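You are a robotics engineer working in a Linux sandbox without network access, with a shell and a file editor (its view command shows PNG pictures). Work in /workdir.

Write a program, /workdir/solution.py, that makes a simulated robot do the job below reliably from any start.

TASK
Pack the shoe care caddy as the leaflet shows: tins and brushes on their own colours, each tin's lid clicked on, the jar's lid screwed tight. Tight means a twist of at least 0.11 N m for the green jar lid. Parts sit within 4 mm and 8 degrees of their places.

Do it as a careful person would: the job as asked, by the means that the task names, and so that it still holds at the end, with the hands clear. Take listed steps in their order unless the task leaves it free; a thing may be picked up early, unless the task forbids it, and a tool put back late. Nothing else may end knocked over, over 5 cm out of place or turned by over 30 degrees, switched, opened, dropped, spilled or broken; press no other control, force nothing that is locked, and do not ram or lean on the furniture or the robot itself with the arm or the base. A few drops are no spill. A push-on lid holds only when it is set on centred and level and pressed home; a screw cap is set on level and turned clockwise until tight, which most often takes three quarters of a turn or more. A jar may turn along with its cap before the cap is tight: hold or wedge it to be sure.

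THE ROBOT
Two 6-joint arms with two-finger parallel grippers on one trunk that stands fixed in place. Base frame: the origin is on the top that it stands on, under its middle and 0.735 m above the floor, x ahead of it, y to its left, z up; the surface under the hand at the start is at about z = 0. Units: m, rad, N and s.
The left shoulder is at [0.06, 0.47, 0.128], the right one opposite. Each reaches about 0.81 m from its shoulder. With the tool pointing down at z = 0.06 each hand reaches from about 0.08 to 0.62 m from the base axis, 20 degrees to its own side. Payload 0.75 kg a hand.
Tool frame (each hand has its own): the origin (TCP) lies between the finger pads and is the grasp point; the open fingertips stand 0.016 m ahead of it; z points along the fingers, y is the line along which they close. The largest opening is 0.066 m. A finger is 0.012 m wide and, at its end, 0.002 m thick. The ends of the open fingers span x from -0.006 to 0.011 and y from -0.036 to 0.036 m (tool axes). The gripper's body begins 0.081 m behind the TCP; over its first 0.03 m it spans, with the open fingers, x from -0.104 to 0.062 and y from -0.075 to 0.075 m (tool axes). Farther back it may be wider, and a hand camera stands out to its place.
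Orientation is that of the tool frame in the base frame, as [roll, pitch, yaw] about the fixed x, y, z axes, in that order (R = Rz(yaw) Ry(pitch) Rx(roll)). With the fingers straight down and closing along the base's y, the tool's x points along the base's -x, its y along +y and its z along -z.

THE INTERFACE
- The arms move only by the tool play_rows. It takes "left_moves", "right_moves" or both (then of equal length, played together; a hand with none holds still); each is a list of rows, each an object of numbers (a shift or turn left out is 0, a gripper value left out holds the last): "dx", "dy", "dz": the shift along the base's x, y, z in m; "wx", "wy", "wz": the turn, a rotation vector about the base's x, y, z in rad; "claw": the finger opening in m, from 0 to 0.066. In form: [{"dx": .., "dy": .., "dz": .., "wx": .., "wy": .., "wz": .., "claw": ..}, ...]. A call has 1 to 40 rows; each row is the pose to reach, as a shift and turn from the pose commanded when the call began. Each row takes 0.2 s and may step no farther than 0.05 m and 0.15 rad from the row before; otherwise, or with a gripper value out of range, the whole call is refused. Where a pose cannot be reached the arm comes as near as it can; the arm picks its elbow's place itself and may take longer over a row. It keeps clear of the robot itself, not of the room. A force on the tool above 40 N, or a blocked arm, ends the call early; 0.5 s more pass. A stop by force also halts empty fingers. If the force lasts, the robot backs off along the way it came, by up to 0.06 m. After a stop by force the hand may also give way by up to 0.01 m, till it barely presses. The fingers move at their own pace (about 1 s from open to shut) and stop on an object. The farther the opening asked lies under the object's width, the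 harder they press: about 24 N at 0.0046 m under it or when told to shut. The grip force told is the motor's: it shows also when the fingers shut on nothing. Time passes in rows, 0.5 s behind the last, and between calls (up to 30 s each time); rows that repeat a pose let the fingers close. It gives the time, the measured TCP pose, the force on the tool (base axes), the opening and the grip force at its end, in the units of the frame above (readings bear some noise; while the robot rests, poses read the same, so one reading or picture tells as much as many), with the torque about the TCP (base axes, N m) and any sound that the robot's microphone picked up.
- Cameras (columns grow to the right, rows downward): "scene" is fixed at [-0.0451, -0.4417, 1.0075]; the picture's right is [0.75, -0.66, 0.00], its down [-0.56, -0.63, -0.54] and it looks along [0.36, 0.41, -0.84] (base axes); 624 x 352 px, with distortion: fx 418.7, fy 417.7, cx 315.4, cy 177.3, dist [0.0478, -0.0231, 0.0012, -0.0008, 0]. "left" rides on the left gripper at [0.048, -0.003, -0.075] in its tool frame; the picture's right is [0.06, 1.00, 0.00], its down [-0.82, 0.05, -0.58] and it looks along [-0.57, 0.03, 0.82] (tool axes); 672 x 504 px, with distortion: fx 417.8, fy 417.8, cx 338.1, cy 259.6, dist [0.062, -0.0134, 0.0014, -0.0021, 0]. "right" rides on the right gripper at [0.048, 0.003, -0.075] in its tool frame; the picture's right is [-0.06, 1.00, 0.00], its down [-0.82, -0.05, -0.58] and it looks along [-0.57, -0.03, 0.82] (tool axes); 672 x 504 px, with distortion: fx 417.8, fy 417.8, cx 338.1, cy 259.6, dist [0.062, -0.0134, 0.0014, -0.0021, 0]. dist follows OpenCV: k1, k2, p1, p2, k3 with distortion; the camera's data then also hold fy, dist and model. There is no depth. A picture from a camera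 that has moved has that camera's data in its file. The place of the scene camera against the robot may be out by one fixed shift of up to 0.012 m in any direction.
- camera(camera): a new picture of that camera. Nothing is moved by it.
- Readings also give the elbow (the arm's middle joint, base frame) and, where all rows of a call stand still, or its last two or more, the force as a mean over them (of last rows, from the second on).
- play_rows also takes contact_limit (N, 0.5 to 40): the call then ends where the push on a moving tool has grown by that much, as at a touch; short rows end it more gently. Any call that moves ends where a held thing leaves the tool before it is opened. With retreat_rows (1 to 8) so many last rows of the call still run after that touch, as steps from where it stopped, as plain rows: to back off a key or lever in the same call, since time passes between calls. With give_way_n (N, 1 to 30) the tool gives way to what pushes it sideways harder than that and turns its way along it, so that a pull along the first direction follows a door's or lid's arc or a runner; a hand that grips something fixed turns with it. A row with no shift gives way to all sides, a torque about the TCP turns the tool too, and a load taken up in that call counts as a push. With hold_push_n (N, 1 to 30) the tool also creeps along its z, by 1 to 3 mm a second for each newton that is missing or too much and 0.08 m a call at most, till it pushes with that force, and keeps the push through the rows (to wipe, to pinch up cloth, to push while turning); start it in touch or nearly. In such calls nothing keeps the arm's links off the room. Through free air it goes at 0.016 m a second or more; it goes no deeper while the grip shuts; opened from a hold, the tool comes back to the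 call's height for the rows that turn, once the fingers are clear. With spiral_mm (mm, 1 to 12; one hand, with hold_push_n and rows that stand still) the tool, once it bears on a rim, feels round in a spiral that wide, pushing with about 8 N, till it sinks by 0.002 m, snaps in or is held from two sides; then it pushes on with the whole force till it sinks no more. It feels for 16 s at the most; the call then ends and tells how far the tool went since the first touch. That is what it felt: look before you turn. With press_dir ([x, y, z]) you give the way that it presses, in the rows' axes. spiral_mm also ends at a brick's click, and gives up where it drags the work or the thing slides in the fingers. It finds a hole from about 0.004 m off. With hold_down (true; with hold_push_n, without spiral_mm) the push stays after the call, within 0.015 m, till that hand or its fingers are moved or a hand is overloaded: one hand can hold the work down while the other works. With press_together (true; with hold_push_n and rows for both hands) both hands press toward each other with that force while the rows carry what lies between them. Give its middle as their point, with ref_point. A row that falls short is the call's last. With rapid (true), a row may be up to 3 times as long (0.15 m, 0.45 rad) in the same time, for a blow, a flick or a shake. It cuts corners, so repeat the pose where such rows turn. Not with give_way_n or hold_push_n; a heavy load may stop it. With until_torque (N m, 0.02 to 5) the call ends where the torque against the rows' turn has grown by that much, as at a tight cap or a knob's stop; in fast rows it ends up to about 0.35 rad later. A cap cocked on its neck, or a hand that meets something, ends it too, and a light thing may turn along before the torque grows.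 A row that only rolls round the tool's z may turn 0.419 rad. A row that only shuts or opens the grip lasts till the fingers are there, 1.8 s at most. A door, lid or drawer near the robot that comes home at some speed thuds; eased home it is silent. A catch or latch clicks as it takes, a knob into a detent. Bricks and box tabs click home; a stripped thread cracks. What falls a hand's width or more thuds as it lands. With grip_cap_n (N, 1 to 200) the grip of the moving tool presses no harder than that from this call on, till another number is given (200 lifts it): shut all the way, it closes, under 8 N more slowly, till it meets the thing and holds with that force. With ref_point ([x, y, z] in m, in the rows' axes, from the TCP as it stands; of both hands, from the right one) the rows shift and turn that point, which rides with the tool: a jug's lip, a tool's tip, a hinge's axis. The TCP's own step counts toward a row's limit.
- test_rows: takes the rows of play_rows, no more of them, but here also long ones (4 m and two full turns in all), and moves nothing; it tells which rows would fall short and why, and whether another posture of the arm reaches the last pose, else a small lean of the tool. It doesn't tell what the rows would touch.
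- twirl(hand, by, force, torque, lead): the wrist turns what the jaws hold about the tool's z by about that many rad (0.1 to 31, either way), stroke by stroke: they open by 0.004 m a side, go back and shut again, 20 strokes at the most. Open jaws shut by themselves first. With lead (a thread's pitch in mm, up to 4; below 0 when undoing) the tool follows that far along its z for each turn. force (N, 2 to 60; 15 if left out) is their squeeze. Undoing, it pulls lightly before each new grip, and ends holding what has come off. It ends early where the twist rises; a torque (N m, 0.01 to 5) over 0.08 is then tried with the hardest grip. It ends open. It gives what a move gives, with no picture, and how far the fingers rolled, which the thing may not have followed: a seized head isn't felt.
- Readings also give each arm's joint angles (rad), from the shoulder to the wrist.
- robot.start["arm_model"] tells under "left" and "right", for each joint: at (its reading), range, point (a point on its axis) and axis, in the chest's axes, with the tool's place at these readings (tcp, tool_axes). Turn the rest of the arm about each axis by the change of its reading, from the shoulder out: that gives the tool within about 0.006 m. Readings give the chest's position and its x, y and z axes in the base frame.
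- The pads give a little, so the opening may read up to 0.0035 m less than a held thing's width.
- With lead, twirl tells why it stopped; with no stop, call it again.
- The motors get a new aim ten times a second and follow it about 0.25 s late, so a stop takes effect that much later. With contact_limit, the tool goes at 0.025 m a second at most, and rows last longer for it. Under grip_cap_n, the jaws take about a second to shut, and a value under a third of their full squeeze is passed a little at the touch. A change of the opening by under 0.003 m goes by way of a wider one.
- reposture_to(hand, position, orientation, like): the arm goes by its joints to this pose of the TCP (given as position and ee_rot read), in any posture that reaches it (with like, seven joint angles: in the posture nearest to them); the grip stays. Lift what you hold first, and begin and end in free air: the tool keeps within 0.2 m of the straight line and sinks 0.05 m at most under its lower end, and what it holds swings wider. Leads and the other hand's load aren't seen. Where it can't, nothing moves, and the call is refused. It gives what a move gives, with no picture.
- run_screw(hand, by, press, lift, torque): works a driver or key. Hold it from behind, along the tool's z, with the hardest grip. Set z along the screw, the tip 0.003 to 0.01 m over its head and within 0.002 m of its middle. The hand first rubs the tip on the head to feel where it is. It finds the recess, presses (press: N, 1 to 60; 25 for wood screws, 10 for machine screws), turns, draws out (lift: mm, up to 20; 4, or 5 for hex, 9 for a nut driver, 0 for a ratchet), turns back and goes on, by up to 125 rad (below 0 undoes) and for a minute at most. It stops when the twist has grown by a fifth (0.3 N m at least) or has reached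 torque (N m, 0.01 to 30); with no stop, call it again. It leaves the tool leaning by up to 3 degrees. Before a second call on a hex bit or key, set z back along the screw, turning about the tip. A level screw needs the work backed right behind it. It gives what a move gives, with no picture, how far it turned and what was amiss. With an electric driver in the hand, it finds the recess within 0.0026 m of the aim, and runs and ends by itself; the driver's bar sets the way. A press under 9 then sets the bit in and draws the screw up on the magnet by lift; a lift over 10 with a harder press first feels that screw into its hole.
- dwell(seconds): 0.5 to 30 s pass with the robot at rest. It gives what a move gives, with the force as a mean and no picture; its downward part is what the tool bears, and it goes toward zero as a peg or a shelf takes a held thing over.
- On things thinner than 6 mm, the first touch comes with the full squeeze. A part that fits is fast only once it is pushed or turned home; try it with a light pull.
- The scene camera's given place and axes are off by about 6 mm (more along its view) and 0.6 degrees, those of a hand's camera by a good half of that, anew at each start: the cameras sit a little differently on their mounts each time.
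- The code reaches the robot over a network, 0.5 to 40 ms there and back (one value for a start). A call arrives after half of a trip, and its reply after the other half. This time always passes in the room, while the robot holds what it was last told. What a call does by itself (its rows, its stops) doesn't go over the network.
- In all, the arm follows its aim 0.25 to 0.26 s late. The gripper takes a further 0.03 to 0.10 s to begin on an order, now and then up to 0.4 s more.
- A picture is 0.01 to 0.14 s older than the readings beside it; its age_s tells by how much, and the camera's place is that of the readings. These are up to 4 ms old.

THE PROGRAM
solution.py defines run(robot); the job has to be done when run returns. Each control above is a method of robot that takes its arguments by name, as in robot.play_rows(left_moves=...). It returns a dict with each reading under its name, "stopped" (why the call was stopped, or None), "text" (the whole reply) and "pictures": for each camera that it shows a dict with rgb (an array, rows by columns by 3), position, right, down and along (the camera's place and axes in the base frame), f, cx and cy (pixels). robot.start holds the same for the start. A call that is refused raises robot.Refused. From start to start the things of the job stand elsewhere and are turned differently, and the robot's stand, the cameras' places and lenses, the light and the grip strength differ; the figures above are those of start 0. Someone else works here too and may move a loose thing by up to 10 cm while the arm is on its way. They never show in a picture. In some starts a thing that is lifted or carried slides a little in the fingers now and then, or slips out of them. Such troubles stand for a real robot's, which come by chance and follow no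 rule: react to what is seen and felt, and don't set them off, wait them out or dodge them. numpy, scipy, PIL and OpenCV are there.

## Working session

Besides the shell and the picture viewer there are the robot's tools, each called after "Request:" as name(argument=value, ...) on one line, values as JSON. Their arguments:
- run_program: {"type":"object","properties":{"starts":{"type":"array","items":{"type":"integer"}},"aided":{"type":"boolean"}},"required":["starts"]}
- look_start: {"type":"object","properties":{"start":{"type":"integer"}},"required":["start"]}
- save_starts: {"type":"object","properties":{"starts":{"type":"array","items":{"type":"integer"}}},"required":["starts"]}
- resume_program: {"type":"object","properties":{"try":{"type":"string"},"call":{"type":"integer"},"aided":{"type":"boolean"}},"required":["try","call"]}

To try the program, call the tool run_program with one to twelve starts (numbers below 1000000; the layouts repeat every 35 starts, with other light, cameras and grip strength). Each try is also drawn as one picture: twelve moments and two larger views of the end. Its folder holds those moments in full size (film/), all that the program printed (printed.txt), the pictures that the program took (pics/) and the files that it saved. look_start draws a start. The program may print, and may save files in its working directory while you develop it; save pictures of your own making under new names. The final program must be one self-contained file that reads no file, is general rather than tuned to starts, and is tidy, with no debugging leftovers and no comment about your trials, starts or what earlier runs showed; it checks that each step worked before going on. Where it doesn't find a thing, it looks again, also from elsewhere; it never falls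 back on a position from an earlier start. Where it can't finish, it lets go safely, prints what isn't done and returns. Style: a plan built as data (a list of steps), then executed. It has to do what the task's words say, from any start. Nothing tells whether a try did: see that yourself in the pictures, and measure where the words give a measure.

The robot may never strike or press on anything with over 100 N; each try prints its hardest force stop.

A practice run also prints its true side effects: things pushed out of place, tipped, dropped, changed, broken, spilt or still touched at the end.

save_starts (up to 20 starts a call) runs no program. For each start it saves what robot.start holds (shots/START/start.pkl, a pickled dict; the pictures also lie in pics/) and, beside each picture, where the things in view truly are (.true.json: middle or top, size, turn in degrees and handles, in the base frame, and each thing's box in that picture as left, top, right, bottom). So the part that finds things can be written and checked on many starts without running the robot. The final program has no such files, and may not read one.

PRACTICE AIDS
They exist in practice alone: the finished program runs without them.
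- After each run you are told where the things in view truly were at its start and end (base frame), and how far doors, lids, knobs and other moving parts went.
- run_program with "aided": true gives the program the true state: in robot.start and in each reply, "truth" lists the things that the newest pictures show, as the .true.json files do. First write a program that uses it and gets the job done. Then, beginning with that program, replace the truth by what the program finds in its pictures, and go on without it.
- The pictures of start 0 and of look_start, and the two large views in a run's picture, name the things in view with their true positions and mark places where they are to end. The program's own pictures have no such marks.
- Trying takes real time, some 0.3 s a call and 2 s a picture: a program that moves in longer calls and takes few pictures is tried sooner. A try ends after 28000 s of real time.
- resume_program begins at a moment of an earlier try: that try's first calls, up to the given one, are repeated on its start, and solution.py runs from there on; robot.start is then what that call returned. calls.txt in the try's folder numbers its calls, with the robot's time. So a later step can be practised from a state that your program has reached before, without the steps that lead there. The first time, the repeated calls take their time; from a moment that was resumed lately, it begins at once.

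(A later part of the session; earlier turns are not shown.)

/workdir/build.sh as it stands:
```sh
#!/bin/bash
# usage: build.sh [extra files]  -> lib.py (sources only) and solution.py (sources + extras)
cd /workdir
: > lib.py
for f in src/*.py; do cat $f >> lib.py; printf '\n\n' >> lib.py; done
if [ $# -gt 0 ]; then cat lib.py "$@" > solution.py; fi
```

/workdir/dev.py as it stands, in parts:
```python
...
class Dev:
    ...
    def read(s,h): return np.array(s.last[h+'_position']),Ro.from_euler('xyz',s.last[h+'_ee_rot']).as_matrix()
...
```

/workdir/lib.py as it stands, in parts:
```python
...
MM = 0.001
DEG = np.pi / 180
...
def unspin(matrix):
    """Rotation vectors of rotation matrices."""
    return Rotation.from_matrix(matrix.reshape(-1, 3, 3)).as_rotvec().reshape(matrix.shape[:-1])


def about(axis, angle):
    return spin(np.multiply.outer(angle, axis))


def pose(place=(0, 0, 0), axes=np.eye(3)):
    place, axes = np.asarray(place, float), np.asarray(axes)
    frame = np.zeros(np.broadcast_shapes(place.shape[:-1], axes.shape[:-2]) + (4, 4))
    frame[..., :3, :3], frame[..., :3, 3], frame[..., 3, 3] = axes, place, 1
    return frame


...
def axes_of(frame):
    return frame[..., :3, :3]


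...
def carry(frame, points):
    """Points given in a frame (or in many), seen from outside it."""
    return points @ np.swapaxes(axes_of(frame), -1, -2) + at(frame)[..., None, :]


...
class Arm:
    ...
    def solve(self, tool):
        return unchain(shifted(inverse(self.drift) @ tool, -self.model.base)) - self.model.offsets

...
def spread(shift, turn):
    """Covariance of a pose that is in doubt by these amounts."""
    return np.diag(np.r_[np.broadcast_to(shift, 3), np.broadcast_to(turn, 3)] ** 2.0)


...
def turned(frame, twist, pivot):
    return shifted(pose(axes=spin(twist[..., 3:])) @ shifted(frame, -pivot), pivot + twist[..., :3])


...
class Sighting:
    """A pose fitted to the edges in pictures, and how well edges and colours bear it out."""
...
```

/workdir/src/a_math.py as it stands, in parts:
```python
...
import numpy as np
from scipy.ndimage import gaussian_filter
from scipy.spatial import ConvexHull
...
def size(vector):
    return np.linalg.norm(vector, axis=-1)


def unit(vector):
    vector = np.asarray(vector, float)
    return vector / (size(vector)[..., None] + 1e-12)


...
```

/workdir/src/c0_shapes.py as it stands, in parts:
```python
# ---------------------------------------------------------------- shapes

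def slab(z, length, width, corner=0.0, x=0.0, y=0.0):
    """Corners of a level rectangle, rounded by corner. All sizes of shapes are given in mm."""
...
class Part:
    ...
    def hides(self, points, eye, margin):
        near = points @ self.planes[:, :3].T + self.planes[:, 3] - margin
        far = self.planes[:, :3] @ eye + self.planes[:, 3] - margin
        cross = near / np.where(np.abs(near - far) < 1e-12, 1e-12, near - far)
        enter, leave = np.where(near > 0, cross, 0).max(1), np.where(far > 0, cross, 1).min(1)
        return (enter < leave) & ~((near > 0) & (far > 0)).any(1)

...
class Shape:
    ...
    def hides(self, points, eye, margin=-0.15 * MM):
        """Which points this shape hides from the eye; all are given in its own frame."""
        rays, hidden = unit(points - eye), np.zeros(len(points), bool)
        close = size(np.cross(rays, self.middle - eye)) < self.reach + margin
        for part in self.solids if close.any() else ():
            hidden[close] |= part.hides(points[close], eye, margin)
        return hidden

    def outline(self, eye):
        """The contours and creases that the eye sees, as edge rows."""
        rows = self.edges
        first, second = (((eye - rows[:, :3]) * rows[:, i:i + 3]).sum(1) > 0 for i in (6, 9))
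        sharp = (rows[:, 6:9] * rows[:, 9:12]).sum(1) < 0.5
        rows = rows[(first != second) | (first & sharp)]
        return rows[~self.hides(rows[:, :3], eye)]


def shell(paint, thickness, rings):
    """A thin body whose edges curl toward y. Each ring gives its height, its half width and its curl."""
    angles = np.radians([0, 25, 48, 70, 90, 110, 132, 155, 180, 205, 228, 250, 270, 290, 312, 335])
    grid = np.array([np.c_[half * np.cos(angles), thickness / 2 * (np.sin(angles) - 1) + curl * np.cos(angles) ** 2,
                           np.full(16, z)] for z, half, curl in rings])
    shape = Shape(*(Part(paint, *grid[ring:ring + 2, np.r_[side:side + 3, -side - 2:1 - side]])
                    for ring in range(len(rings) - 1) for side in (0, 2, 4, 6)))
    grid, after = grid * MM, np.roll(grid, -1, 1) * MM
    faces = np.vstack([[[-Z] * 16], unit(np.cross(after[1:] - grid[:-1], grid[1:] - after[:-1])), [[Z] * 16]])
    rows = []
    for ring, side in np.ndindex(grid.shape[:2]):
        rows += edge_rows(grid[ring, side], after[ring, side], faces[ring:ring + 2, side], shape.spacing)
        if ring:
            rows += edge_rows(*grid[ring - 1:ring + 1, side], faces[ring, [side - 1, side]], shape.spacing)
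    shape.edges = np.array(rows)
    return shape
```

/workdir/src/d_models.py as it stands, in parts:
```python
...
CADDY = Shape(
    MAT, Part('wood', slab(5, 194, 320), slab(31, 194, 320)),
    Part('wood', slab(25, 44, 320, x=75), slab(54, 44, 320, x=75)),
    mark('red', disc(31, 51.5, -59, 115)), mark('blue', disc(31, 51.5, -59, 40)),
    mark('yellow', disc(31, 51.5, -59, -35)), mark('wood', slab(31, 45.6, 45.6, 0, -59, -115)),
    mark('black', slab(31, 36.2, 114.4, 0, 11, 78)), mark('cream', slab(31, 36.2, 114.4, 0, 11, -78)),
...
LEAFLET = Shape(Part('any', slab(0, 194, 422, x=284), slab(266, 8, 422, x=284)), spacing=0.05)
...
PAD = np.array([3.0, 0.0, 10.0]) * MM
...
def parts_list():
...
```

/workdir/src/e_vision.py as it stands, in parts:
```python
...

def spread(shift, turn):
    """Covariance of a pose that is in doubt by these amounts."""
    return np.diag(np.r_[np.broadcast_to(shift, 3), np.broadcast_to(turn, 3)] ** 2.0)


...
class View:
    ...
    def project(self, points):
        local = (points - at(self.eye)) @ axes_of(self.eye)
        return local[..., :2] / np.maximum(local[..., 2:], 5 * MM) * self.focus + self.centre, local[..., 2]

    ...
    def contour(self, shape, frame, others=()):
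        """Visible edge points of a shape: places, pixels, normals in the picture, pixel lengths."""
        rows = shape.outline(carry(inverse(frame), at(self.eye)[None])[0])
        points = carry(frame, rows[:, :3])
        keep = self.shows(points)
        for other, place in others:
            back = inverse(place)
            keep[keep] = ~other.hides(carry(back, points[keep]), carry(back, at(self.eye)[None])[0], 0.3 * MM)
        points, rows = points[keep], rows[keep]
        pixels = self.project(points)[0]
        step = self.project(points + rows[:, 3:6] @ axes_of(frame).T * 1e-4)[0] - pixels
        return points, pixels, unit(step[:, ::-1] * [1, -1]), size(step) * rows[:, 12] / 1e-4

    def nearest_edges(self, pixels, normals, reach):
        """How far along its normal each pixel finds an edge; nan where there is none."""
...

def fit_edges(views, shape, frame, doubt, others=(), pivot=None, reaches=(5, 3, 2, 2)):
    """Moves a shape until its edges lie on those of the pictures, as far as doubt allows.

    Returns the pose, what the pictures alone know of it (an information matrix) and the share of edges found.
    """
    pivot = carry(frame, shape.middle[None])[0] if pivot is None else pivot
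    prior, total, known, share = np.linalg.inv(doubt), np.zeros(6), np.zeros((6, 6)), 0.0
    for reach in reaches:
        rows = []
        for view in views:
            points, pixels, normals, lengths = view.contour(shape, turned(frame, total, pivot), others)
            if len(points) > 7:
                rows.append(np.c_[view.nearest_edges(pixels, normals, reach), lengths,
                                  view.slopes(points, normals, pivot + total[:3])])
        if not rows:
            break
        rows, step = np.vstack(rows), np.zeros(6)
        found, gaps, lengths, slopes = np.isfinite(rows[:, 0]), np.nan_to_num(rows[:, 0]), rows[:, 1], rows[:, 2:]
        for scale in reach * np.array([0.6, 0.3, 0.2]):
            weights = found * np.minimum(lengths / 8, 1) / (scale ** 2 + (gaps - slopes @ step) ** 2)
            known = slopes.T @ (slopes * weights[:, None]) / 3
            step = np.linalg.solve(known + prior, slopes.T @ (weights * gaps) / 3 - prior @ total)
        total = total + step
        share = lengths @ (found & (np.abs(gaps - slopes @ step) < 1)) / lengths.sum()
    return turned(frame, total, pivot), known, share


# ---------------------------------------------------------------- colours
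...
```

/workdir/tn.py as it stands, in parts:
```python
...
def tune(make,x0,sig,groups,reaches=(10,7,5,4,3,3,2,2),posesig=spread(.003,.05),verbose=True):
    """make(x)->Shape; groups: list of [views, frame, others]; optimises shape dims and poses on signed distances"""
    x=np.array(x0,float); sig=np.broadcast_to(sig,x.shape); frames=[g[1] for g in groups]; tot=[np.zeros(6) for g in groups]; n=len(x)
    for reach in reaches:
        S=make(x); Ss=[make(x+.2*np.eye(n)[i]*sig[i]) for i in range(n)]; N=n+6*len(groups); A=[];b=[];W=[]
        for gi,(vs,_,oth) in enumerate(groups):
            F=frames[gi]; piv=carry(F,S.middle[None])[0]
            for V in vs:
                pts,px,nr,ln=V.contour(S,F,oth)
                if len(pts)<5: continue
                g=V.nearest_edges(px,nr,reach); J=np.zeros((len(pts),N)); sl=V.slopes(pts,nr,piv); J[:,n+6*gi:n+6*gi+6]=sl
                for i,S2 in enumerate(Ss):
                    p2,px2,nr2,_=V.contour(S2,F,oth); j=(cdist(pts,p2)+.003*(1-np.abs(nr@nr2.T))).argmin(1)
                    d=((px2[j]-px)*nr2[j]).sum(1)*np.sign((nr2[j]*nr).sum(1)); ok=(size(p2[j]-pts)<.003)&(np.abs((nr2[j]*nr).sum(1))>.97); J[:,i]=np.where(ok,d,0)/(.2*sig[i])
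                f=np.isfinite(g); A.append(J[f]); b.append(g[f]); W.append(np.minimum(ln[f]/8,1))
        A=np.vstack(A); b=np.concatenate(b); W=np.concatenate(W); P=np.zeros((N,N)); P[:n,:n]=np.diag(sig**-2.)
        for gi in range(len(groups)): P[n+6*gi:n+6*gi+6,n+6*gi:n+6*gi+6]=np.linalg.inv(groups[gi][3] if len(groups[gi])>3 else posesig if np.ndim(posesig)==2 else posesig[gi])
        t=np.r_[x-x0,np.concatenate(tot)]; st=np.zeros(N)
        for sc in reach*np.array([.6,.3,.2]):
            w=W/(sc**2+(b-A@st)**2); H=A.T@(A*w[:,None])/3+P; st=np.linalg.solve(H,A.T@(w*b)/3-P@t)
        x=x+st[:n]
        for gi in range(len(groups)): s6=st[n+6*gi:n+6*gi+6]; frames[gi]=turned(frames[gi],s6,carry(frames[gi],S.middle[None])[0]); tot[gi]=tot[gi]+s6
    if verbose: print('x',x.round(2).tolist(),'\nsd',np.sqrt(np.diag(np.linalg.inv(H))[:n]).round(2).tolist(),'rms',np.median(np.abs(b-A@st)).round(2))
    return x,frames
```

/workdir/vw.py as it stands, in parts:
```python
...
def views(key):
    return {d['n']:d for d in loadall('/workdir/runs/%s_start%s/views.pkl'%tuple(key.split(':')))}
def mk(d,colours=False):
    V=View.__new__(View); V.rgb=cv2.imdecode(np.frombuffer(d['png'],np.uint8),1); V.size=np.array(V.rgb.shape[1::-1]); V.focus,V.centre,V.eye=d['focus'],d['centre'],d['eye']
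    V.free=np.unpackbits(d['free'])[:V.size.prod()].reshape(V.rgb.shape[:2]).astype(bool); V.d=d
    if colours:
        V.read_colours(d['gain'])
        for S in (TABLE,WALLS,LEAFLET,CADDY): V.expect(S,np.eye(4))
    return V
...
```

```bash
cd /workdir && cat > b1.py <<'E'
from vw import *
by={t.name:t for t in parts_list()}; SC=[(LEAFLET,np.eye(4)),(CADDY,pose(-.5*MM*Z))]
for k,nn in {'019:42':[54,55,56,59,60,86],'019:46':[50,51,52,54],'019:59':[60,61,62,63,64,66,77,83,89,90,91,97]}.items():
    D=views(k)
    for n in nn:
        d=D[n]; nm=d['name'].split()[0]+' travel brush'; t=[t for t in d['truth'] if t['name']==nm][0]; S=by[d['name']].shape; V=mk(d,True)
        c=np.array(t['centre'])-d['off']; R=about(Z,t['yaw']*DEG) if t['tilt']==0 else d['frame'][:3,:3]; F=pose(c-R@S.middle,R)
        if d['tag']=='held':
            tool=d['tool']; axes,pivot=np.kron(np.eye(2),axes_of(tool)),carry(tool,PAD[None])[0]; doubt=axes@spread([2*MM,.5*MM,2*MM],[.02,.08,.02])@axes.T
        else: doubt=spread([3*MM,3*MM,1.5*MM],[.04,.04,.06]); pivot=c
        rng=np.random.default_rng(0); E=[]
        for j in range(6):
            s=Sighting([V],S,turned(F,.5*np.linalg.cholesky(doubt)@rng.normal(size=6),pivot),doubt,SC,(16,10,7,5,3,2),pivot); E.append(np.r_[(carry(s.frame,S.middle[None])[0]-c)@R*1e3,unspin(s.frame[:3,:3]@R.T)@R*1e3,s.share*100])
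        print(k,n,d['tag'][:4],'cad%.2f'%d['cad'],np.median(E,0).round(1),np.std(E,0).round(1)[:6])
E
OMP_NUM_THREADS=1 python3 b1.py | sed 's/  */ /g'
```

```text
019:42 54 refi cad0.92 [ -0.5 0.2 -2.1 -22. 7.9 -5.7 97.8] [0. 0.1 0.1 5.9 1. 0. ]
019:42 55 held cad0.93 [ -0.4 -0.1 0.4 -14.8 -2. 0.1 98.4] [ 0.5 0.1 0.4 10.6 11.8 3.7]
019:42 56 held cad0.94 [-1.2 -0.5 0.9 2.8 -1.2 0.1 94.7] [ 0.4 0.1 0.4 13.7 0.7 0.3]
019:42 59 refi cad0.90 [-0.1 -0.6 -0.2 13.5 1.7 4.8 99.4] [0. 0.1 0. 4.9 1.3 0.1]
019:42 60 refi cad0.97 [ 0.8 -0.7 0. 0.8 2.2 5.6 91.8] [0.5 0. 0.1 2. 1.5 0.1]
019:42 86 refi cad0.69 [ 0.5 -0.1 -0. 2.3 -5.6 -7. 78.7] [0. 0. 0. 0.6 0.1 0.1]
019:46 50 refi cad0.87 [ 0.4 -0.1 1.5 4.2 -3.4 -0.2 100. ] [0.1 0. 0. 2.3 1.7 0.1]
019:46 51 held cad0.87 [ -0.8 -0.3 1.6 -1.5 0.2 -0. 100. ] [0. 0. 0. 0.8 0.3 0. ]
019:46 52 held cad0.90 [ -1.5 0.1 0.6 0.3 -0. -0.1 100. ] [1.3 0.1 0. 6.8 0.4 0.1]
019:46 54 refi cad0.93 [ 1.2 0.1 1.8 0.3 5.3 0.9 100. ] [ 0.1 0.1 0.7 2.6 17.3 1.2]
019:59 60 refi cad0.87 [ -1.8 -0.1 -1.4 3.7 -20.3 6.3 97.5] [ 0.1 0.1 0.8 2.1 16.7 2.7]
019:59 61 held cad0.86 [-0.2 -0.9 0.7 0.4 3. -0.2 97.6] [0.3 0. 0.1 3.9 3.2 0.5]
019:59 62 held cad0.00 [-0.4 -1.5 0.7 -1.3 2. -0.1 95.7] [0.1 0. 0. 2.2 0.8 0. ]
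019:59 63 refi cad0.97 [ -0.8 -0.3 -1. -2.8 -6.4 -6.4 100. ] [ 0.1 0.1 0.7 5.2 15.4 3.1]
019:59 64 refi cad0.86 [-1.4 -0.3 -1.4 2.6 -6.4 -6.1 99.2] [0. 0. 0. 3.7 1. 0.1]
019:59 66 held cad0.63 [-1.9 1.1 -0.2 -1.7 6.1 0.8 86.4] [0.2 0.1 0.5 2. 9.4 2.8]
019:59 77 refi cad0.92 [ 0.5 0.2 -0.3 -1.5 5.6 -1.4 93.6] [ 0.6 0.3 0.2 13.8 1.7 7.5]
019:59 83 refi cad0.95 [-0.2 0.1 0.1 4.9 -1.2 -7.4 98.1] [0.8 0. 0.1 3.4 3.7 0.4]
019:59 89 refi cad1.00 [ -1.4 0.7 2.1 0.3 -1.5 0.3 100. ] [0. 0. 0. 1.7 1.2 0. ]
019:59 90 held cad0.62 [ 1.9 0.9 1.5 -0. 0.6 0.1 94.2] [0.1 0. 0. 1.1 0.7 0.2]
019:59 91 held cad0.71 [ 1.5 0.5 0.3 -1.6 0.8 -0.1 98.5] [0. 0. 0. 0.6 0.2 0. ]
019:59 97 refi cad0.87 [ -1.7 0.4 1.8 -4.2 -4.2 -0.4 100. ] [1.8 0.2 1.9 1.5 6.1 0.9]
```

```bash
cd /workdir && cat > ed.py <<'E'
def sub(p,a,b,n=1):
    p='/workdir/src/'+p if '/' not in p else p
    s=open(p).read(); assert s.count(a)>=1,(p,a); assert n!=1 or s.count(a)==1,('many',p,a); open(p,'w').write(s.replace(a,b))
def between(p,a,b,new):
    p='/workdir/src/'+p if '/' not in p else p
    s=open(p).read(); i=s.index(a); j=s.index(b,i+1) if b else len(s); open(p,'w').write(s[:i]+new+s[j:])
E
python3 - <<'E'
from ed import *
between('c0_shapes.py','    def outline(self, eye):','\n\ndef shell','''    def outline(self, eye):
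        """The contours and creases that the eye sees, as edge rows that end with 1 for a contour."""
        rows = self.edges
        first, second = (((eye - rows[:, :3]) * rows[:, i:i + 3]).sum(1) > 0 for i in (6, 9))
        sharp = (rows[:, 6:9] * rows[:, 9:12]).sum(1) < 0.5
        rows = np.c_[rows, first != second][(first != second) | (first & sharp)]
        return rows[~self.hides(rows[:, :3], eye)]
''')
sub('e_vision.py','''places, pixels, normals in the picture, pixel lengths."""''','''places, pixels, normals in the picture, pixel lengths, signs of outward."""''')
sub('e_vision.py','''        step = self.project(points + rows[:, 3:6] @ axes_of(frame).T * 1e-4)[0] - pixels
        return points, pixels, unit(step[:, ::-1] * [1, -1]), size(step) * rows[:, 12] / 1e-4''','''        step, out = (self.project(points + way @ axes_of(frame).T * 1e-4)[0] - pixels
                     for way in (rows[:, 3:6], rows[:, 6:9] + rows[:, 9:12]))
        normals = unit(step[:, ::-1] * [1, -1])
        return points, pixels, normals, size(step) * rows[:, 12] / 1e-4, rows[:, 13] * np.sign((normals * out).sum(1))''')
between('e_vision.py','def fit_edges(','\n\n# ------','''def fit_edges(views, shape, frame, doubt, others=(), pivot=None, reaches=(5, 3, 2, 2)):
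    """Moves a shape until its edges lie on those of the pictures, as far as doubt allows.

    Light on its rims may make a thing look a little fatter or slimmer; that is fitted as a seventh unknown.
    Returns the pose, what the pictures alone know of it (an information matrix) and the share of edges found.
    """
    pivot = carry(frame, shape.middle[None])[0] if pivot is None else pivot
    prior, total, known, share = block_diag(np.linalg.inv(doubt), SWELL ** -2), np.zeros(7), np.zeros((7, 7)), 0.0
    for reach in reaches:
        rows = []
        for view in views:
            points, pixels, normals, lengths, outward = view.contour(shape, turned(frame, total[:6], pivot), others)
            if len(points) > 7:
                rows.append(np.c_[view.nearest_edges(pixels, normals, reach) - total[6] * outward, lengths,
                                  view.slopes(points, normals, pivot + total[:3]), outward])
        if not rows:
            break
        rows, step = np.vstack(rows), np.zeros(7)
        found, gaps, lengths, slopes = np.isfinite(rows[:, 0]), np.nan_to_num(rows[:, 0]), rows[:, 1], rows[:, 2:]
        for scale in reach * np.array([0.6, 0.3, 0.2]):
            weights = found * np.minimum(lengths / 8, 1) / (scale ** 2 + (gaps - slopes @ step) ** 2)
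            known = slopes.T @ (slopes * weights[:, None]) / 3
            step = np.linalg.solve(known + prior, slopes.T @ (weights * gaps) / 3 - prior @ total)
        total = total + step
        share = lengths @ (found & (np.abs(gaps - slopes @ step) < 1)) / lengths.sum()
    return turned(frame, total[:6], pivot), known[:6, :6], share
''')
sub('e_vision.py','''def spread(shift, turn):''','''SWELL = 0.5


def spread(shift, turn):''')
sub('a_math.py','from scipy.ndimage','from scipy.linalg import block_diag\nfrom scipy.ndimage')
sub('/workdir/tn.py','pts,px,nr,ln=V.contour(S,F,oth)','pts,px,nr,ln,_=V.contour(S,F,oth)')
sub('/workdir/tn.py','p2,px2,nr2,_=V','p2,px2,nr2,_,_=V')
E
./build.sh; OMP_NUM_THREADS=1 python3 b1.py | sed 's/  */ /g' | cut -c1-75
```

```text
019:42 54 refi cad0.92 [ -0.4 0.2 -1.4 -19. 8.7 -5.6 97.8] [0. 0. 0.2 5.2 1
019:42 55 held cad0.93 [ -0.4 -0.1 0.4 -14.9 -2. 0.1 98.4] [ 0.5 0.1 0.4 10
019:42 56 held cad0.94 [-1.3 -0.5 0.9 -0.8 -1.2 0.1 96.2] [ 0.4 0.1 0.4 14.
019:42 59 refi cad0.90 [-0.1 -0.6 -0.2 11.7 2.2 4.8 99.4] [0. 0.1 0.2 5.3 1
019:42 60 refi cad0.97 [ 0.8 -0.7 0.1 0.5 2.2 5.6 91.8] [0.5 0. 0.1 1.8 1.6
019:42 86 refi cad0.69 [ 0.5 -0.1 -0. 1.9 -5.6 -7. 78.7] [0. 0. 0. 0.6 0.1 
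019:46 50 refi cad0.87 [ -0.1 -0.1 0.7 4.2 -5. -0.3 100. ] [0.2 0. 0.2 2.1 
019:46 51 held cad0.87 [ -0.7 -0.3 1.4 -1.5 1.1 -0.1 100. ] [0.1 0. 0.1 0.8
019:46 52 held cad0.90 [ -1.2 0.1 0.5 0.1 0.5 -0.1 100. ] [1.2 0.1 0.1 6.9 
019:46 54 refi cad0.93 [ 0.7 0.1 1. -1.4 2.9 0.6 100. ] [0.2 0. 0.3 2.1 4.5
019:59 60 refi cad0.87 [ -1.5 -0.1 -0.6 3.8 -18.9 6.3 97.4] [ 0.2 0.1 0.6 1
019:59 61 held cad0.86 [-0.2 -0.9 0.7 0.3 3.3 -0.3 96.8] [0.4 0. 0.1 3.9 3.
019:59 62 held cad0.00 [-0.5 -1.5 0.6 -1.3 1.8 -0.2 95.7] [0.1 0. 0.1 2.1 1
019:59 63 refi cad0.97 [-0.6 -0.3 -0.6 -2.8 -5.3 -6.5 99.5] [ 0.2 0.1 0.5 4
019:59 64 refi cad0.86 [-1.1 -0.3 -1. 2.3 -3.9 -6. 99.3] [0.1 0. 0.1 3.5 1.
019:59 66 held cad0.63 [-1.8 1.2 -0.1 -1.6 6.2 0.8 86.7] [0.2 0.1 0.5 2. 9.
019:59 77 refi cad0.92 [ 0.6 0.2 -0.2 -1.7 5.4 -1.6 95.8] [ 0.6 0.3 0.1 18.
019:59 83 refi cad0.95 [-0.4 0.1 0. 4.8 -0.8 -7.5 98.5] [0.8 0. 0.2 3.3 2.3
019:59 89 refi cad1.00 [-0.8 0.7 1.3 -0. -0. 0.3 99.5] [0.1 0. 0.1 1.7 0.9 
019:59 90 held cad0.62 [ 1.7 0.9 1.4 0.5 -0.1 -0.1 94.5] [0.2 0. 0.1 1. 2.3
019:59 91 held cad0.71 [ 1.4 0.5 0.2 -1.6 0.6 -0.1 97.2] [0.1 0. 0. 0.6 0.4
019:59 97 refi cad0.87 [ -1.3 0.5 1.2 -4.6 -1.8 -0.4 100. ] [1.4 0.3 1.3 2.
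```

```bash
cd /workdir && ls && wc -l src/*.py && cat src/a_math.py src/b_arm.py
```

```text
__pycache__
an1.py
b1.py
bak
build.sh
bundle.py
cal1.txt
cal2.pkl
cal3.pkl
cam.py
camerr.py
crops.py
data.py
dev.py
dev0.py
devlog.py
devx.py
dump.py
ed.py
edges.py
errm.py
errm2.py
errm3.py
exp1.py
exp2.py
exp3.py
exp4.py
exp5.py
exp6.py
exp7.py
exp8.py
exp9.py
f1.py
f10.py
f11.py
f2.py
f3.py
f4.py
f5.py
f6.py
f7.py
f8.py
f9.py
fake.py
fitcal.py
fric.py
fric2.py
g1.py
g2.py
g3.py
g4.py
h1.py
h2.py
j1.py
j2.py
j3.py
k1.py
kin.py
lay.py
lib.py
ls_v.py
nt.sh
p1.py
p2.py
p3.py
paintpix.pkl
paintpix2.pkl
par.sh
pics
pix.npy
poses.pkl
rt.py
rt2.py
runs
sc.py
sc2.py
sh.py
shots
solution.py
src
start0
t1.py
t2.py
t3.py
t_brush.py
t_daub.py
t_horn.py
t_jar.py
tn.py
tools.py
truth_all.json
tune.py
v
views.pkl
vm.py
vw.py
   86 src/a_math.py
  237 src/b_arm.py
   31 src/c00_paints.py
  121 src/c0_shapes.py
   99 src/c1_room.py
  143 src/d_models.py
  236 src/e_vision.py
  153 src/f_find.py
  247 src/g_cell.py
  229 src/h_pack.py
  217 src/i_job.py
 1799 total
import cv2
import numpy as np
from scipy.linalg import block_diag
from scipy.ndimage import gaussian_filter
from scipy.spatial import ConvexHull
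from scipy.spatial.distance import cdist
from scipy.spatial.transform import Rotation

MM = 0.001
DEG = np.pi / 180
X, Y, Z = np.eye(3)


# ---------------------------------------------------------------- poses

def spin(vector):
    """Rotation matrices of rotation vectors."""
    vector = np.asarray(vector, float)
    return Rotation.from_rotvec(vector.reshape(-1, 3)).as_matrix().reshape(vector.shape + (3,))


def unspin(matrix):
    """Rotation vectors of rotation matrices."""
    return Rotation.from_matrix(matrix.reshape(-1, 3, 3)).as_rotvec().reshape(matrix.shape[:-1])


def about(axis, angle):
    return spin(np.multiply.outer(angle, axis))


def pose(place=(0, 0, 0), axes=np.eye(3)):
    place, axes = np.asarray(place, float), np.asarray(axes)
    frame = np.zeros(np.broadcast_shapes(place.shape[:-1], axes.shape[:-2]) + (4, 4))
    frame[..., :3, :3], frame[..., :3, 3], frame[..., 3, 3] = axes, place, 1
    return frame


def at(frame):
    return frame[..., :3, 3]


def axes_of(frame):
    return frame[..., :3, :3]


def inverse(frame):
    back = np.swapaxes(axes_of(frame), -1, -2)
    return pose(-np.einsum('...ij,...j->...i', back, at(frame)), back)


def carry(frame, points):
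    """Points given in a frame (or in many), seen from outside it."""
    return points @ np.swapaxes(axes_of(frame), -1, -2) + at(frame)[..., None, :]


def nudge(frame, twist):
    """The frame shifted by twist[:3] and turned about its own origin by twist[3:]."""
    twist = np.asarray(twist, float)
    return pose(at(frame) + twist[..., :3], spin(twist[..., 3:]) @ axes_of(frame))


def twist_between(start, end):
    turn = axes_of(end) @ np.swapaxes(axes_of(start), -1, -2)
    return np.concatenate([at(end) - at(start), unspin(turn)], -1)


def shifted(frame, shift):
    return pose(at(frame) + shift, axes_of(frame))


def size(vector):
    return np.linalg.norm(vector, axis=-1)


def unit(vector):
    vector = np.asarray(vector, float)
    return vector / (size(vector)[..., None] + 1e-12)


def tool_axes(yaw=0.0, pitch=0.0, roll=0.0):
    """Fingers down, leaning by pitch toward the heading yaw, where the hand camera also looks."""
    return about(Z, yaw) @ about(-Y, pitch) @ about(X, roll) @ np.diag([-1.0, 1.0, -1.0])


def wrap(angle):
    return (angle + np.pi) % (2 * np.pi) - np.pi
# ---------------------------------------------------------------- arms

UPPER_ARM = np.array([0.06, 0.0, 0.3])
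FOREARM, HAND = 0.3, 0.2
FLANGE = np.array([[0.0, 0.0, 1.0], [0.0, 1.0, 0.0], [-1.0, 0.0, 0.0]])
REAL_JOINTS = [0, 1, 3, 4, 5, 6]
COUNT = 0.00154
STIFFNESS = np.array([90.0, 300.0, 250.0, 80.0, 45.0, 12.0])
RUN_UP = np.array([8, 14, 12, 8, 8, 8]) * 1e-3
WIDE = 0.066
CADDY_GUESS = np.array([0.33, 0.0, 0.0])


class Trouble(Exception):
    """A step did not go as meant; it may be tried anew."""


def chain(q):
    """Tool pose, elbow and wrist, all measured from the shoulder."""
    q = np.asarray(q)
    upper = about(Z, q[..., 0]) @ about(Y, q[..., 1])
    fore = upper @ about(Y, q[..., 2] - np.pi / 2)
    hand = fore @ about(X, q[..., 3]) @ about(Y, q[..., 4]) @ about(X, q[..., 5])
    elbow = upper @ UPPER_ARM
    wrist = elbow + FOREARM * fore[..., 0]
    return pose(wrist + HAND * hand[..., 0], hand @ FLANGE), elbow, wrist


def unchain(tool):
    """Elbow-up joint angles for tool poses measured from the shoulder; nan where out of reach."""
    wrist = at(tool) - HAND * tool[..., :3, 2]
    out, far, upper = np.hypot(wrist[..., 0], wrist[..., 1]), size(wrist), size(UPPER_ARM)
    kink = np.arctan2(UPPER_ARM[0], UPPER_ARM[2])
    cosine = (far ** 2 - upper ** 2 - FOREARM ** 2) / (2 * upper * FOREARM)
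    bend = np.arccos(np.clip(cosine, -1, 1))
    waist = np.arctan2(wrist[..., 1], wrist[..., 0])
    lean = np.arctan2(out, wrist[..., 2]) - np.arctan2(FOREARM * np.sin(bend), upper + FOREARM * np.cos(bend))
    fore = about(Z, waist) @ about(Y, lean + bend - np.pi / 2)
    m = np.swapaxes(fore, -1, -2) @ axes_of(tool) @ FLANGE.T
    q = np.stack([waist, lean - kink, bend + kink, np.arctan2(m[..., 1, 0], -m[..., 2, 0]),
                  np.arccos(np.clip(m[..., 0, 0], -1, 1)), np.arctan2(m[..., 0, 1], m[..., 0, 2])], -1)
    return np.where((np.abs(cosine) < 1)[..., None], q, np.nan)


def dead_band(q):
    """How far each motor's aim must lead before its joint slides; the shoulder's grows with its load."""
    return np.array([3.0, 3.0 + 40 * size(chain(q)[2][:2]), 6.0, 2.5, 3.0, 3.0]) * 1e-3


class ArmModel:
    """Where an arm's camera truly is at given joint readings, learnt from every sight of the caddy.

    Unknown are the six joints' zeros, the shoulder's place and the camera's seat on the hand.
    """

    def __init__(self, base, mount):
        self.first_base, self.first_mount, self.sights = base, mount, []
        self.prior = np.diag(np.r_[0.05, 0.03, 0.03, 0.06, 0.05, 0.06, 0.04, 0.04, 0.008,
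                                   [0.004] * 3, [0.006] * 3] ** -2.0)
        self.errors, self.doubt = np.zeros(15), np.linalg.inv(self.prior)

    @property
    def offsets(self):
        return self.errors[:6]

    @property
    def base(self):
        return self.first_base + self.errors[6:9]

    @property
    def mount(self):
        return nudge(self.first_mount, self.errors[9:])

    def eyes(self, q):
        """For rows of readings: the camera's poses, their slopes by the unknowns, and their scatter."""
        errors = self.errors + np.vstack([np.zeros(15), 1e-5 * np.eye(15)])[:, None]
        eyes = shifted(chain(q + errors[..., :6])[0], self.first_base + errors[..., 6:9]) \
            @ nudge(self.first_mount, errors[..., 9:])
        slopes = np.moveaxis(twist_between(eyes[0], eyes[1:]), 0, -1) / 1e-5
        scatter = slopes[..., :6] @ np.swapaxes(slopes[..., :6], 1, 2) * (0.6 * COUNT) ** 2
        return eyes[0], slopes, scatter + spread(0.2 * MM, 5e-4)

    def expect(self, q):
        """The camera's pose at these readings, and the doubt about it."""
        (eye,), (slopes,), (scatter,) = self.eyes(q[None])
        return eye, slopes @ self.doubt @ slopes.T + scatter

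    def learn(self, q, eye, known):
        self.sights.append((q, eye, known))
        q, seen, known = map(np.array, zip(*self.sights))
        for attempt in range(3):
            eyes, slopes, scatter = self.eyes(q)
            misses = twist_between(eyes, seen)
            weights = np.linalg.solve(np.eye(6) + known @ scatter, known)
            if attempt:
                weights /= 1 + np.einsum('ni,nij,nj->n', misses, weights, misses)[:, None, None] / 20
            self.doubt = np.linalg.inv(self.prior + (np.swapaxes(slopes, 1, 2) @ weights @ slopes).sum(0))
            pull = np.einsum('nia,nij,nj->a', slopes, weights, misses)
            self.errors = self.errors + self.doubt @ (pull - self.prior @ self.errors)


class Arm:
    """One arm. Angles are the read ones, mirrored for the left arm; poses are true ones, in the caddy's frame.

    The motors' friction gives each joint a dead band. Moves lead the aim by that band and
    then take it back, so that the joint lands on its mark and does not creep afterwards.
    """

    def __init__(self, robot, side):
        model = robot.start['arm_model'][side]
        self.robot, self.side, self.reply = robot, side, robot.start
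        self.mirror = np.array([-1, 1, 1, -1, 1, -1]) if side == 'left' else np.ones(6)
        self.limits = np.sort(np.array(model['range'])[REAL_JOINTS] * self.mirror[:, None], 1)
        self.shoulder = np.add(model['point'][1], robot.start['chest position'])
        self.slack = np.zeros(6)
        self.model = ArmModel(self.shoulder - CADDY_GUESS, self.read_mount())
        self.drift, self.gain = np.eye(4), None
        self.held, self.grip, self.width, self.sounds = None, np.eye(4), 0.0, ''
        self.rest = np.array([0.3, -0.15, 1.45, 0.0, 1.75, 0.0]) * [self.mirror[0], 1, 1, 1, 1, 1]

    def read_mount(self):
        read = pose(self.reply[self.side + '_position'],
                    Rotation.from_euler('xyz', self.reply[self.side + '_ee_rot']).as_matrix())
        return inverse(read) @ picture_pose(self.reply['pictures'][self.side])

    @property
    def q(self):
        return np.array(self.reply[self.side + '_joint angles'])[REAL_JOINTS] * self.mirror

    @property
    def opening(self):
        return self.reply[self.side + '_opening']

    @property
    def gripping(self):
        return max(self.width - 0.006, 0.0005) < self.opening < self.width + 0.005

    def ask(self, control, **arguments):
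        try:
            reply = getattr(self.robot, control)(**arguments)
        except self.robot.Refused as refusal:
            raise Trouble(str(refusal))
        self.sounds += str(reply.get('heard') or '')
        return reply

    def tool(self, q=None):
        q = self.q if q is None else q
        return self.drift @ shifted(chain(q + self.model.offsets)[0], self.model.base)

    def solve(self, tool):
        return unchain(shifted(inverse(self.drift) @ tool, -self.model.base)) - self.model.offsets

    def line(self, start, end, step):
        """Joint angles along the straight way between two tool poses."""
        twist = twist_between(start, end)
        count = int(max(size(twist[:3]), 0.15 * size(twist[3:])) / step) + 3
        return self.solve(nudge(start, np.outer(np.arange(1, count + 1) / count, twist)))

    def play(self, aims, claw=None, **options):
        """Sends joint aims as rows, in as many calls as it takes; returns why it stopped, if it did."""
        frames = chain(np.vstack([self.q + self.slack, aims]))[0]
        rows = [frames[0]]
        for end in frames[1:]:
            start, twist = rows[-1], twist_between(rows[-1], end)
            count = int(max(size(twist[:3]) / 0.045, size(twist[3:]) / 0.14)) + 1
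            rows += [nudge(start, twist * (i + 1) / count) for i in range(count)]
        while len(rows) > 1:
            twists = twist_between(rows[0], np.array(rows[1:41]))
            twists = twists[np.maximum.accumulate(size(twists[:, 3:])) < 2.95]
            rows = rows[len(twists):]
            moves = [dict(zip(('dx', 'dy', 'dz', 'wx', 'wy', 'wz'), map(float, twist))) for twist in twists]
            if claw is not None:
                moves = [dict(move, claw=float(claw)) for move in moves]
            self.reply = self.ask('play_rows', **{self.side + '_moves': moves}, **options)
            if self.reply['stopped']:
                return self.reply['stopped']
        return None

    def claw(self, opening, **options):
        self.reply = self.ask('play_rows', **{self.side + '_moves': [{'claw': float(opening)}] * 2}, **options)

    def follow(self, path, touching=False, rest=2, **options):
        """Runs along joint angles. When touching, what is left short stays on the books as a push."""
        start, path = self.q, np.atleast_2d(path)
        mark, way, aims = start.copy(), np.zeros(6), []
        for q in path:
            moved = np.abs(q - mark) > 0.6 * COUNT
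            way, mark = np.where(moved, np.sign(q - mark), way), np.where(moved, q, mark)
            aims.append(q + way * dead_band(q))
        stopped = self.play(aims + [aims[-1]] * rest + [path[-1]], **options)
        left = path[-1] - self.q
        slid = (way != 0) & (np.abs(self.q - start) > COUNT)
        self.slack = np.zeros(6) if stopped else left if touching else np.where(slid, 0, left - way * np.abs(left))
        return stopped

    def press(self, force):
        """Bears straight down with this force (N) by the spring of the joints, then eases off; returns why it stopped."""
        q = self.q
        levers = (at(self.tool(q + 1e-4 * np.eye(6))) - at(self.tool()))[:, 2] / 1e-4
        lead = -levers * force / STIFFNESS - np.sign(levers) * (np.abs(levers) > 0.1) * dead_band(q)
        stopped = self.play(q + np.outer([0.3, 0.5, 0.65, 0.8, 0.9, 1, 1, 1, 1, 0.6, 0.2, 0], lead))
        self.slack = np.zeros(6) if stopped else q - self.q
        return stopped

    def twist(self, sink, torque):
        """Rolls the hand clockwise as far as it goes, sinking so far per rad, or till the torque has grown that much.

        Returns the torque that the wrist then bears.
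        """
        angles = np.arange(0.1, self.limits[5, 1] - 0.15 - self.q[5], 0.1)
        path = self.solve(shifted(self.tool(), -sink * np.outer(angles, Z))) + np.outer(angles, np.eye(6)[5])
        self.follow(path, until_torque=torque)
        return -np.dot(self.reply[self.side + '_moment'], chain(self.q)[0][:3, 2])


class Landing:
    """Approaches of one place, each with all joints sliding the same way. The arm's misses there are averaged out."""

    def __init__(self, arm, back):
        self.arm, self.back, self.way, self.aim, self.tries = arm, back, None, None, []

    def go(self, tool):
        arm = self.arm
        goal, top = arm.solve(np.array([tool, shifted(tool, self.back)]))
        if not np.isfinite(goal + top).all():
            raise Trouble('out of reach')
        if self.way is None:
            self.way = np.where(goal - top > -0.002, 1, -1)
        misses = [aim - arm.solve(reached) for aim, reached in self.tries[-4:]]
        self.aim = goal + sum(misses) / max(len(misses), 1)
        run_up = self.way * np.maximum(np.abs(goal - top), RUN_UP)
        stopped = arm.follow(self.aim - np.outer([1, 1, 0.8, 0.6, 0.48, 0.38, 0.3, 0.22, 0.15, 0.1, 0.05, 0], run_up), True)
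        if stopped:
            raise Trouble(stopped)

    def ended_at(self, tool):
        self.tries.append((self.aim, tool))
```

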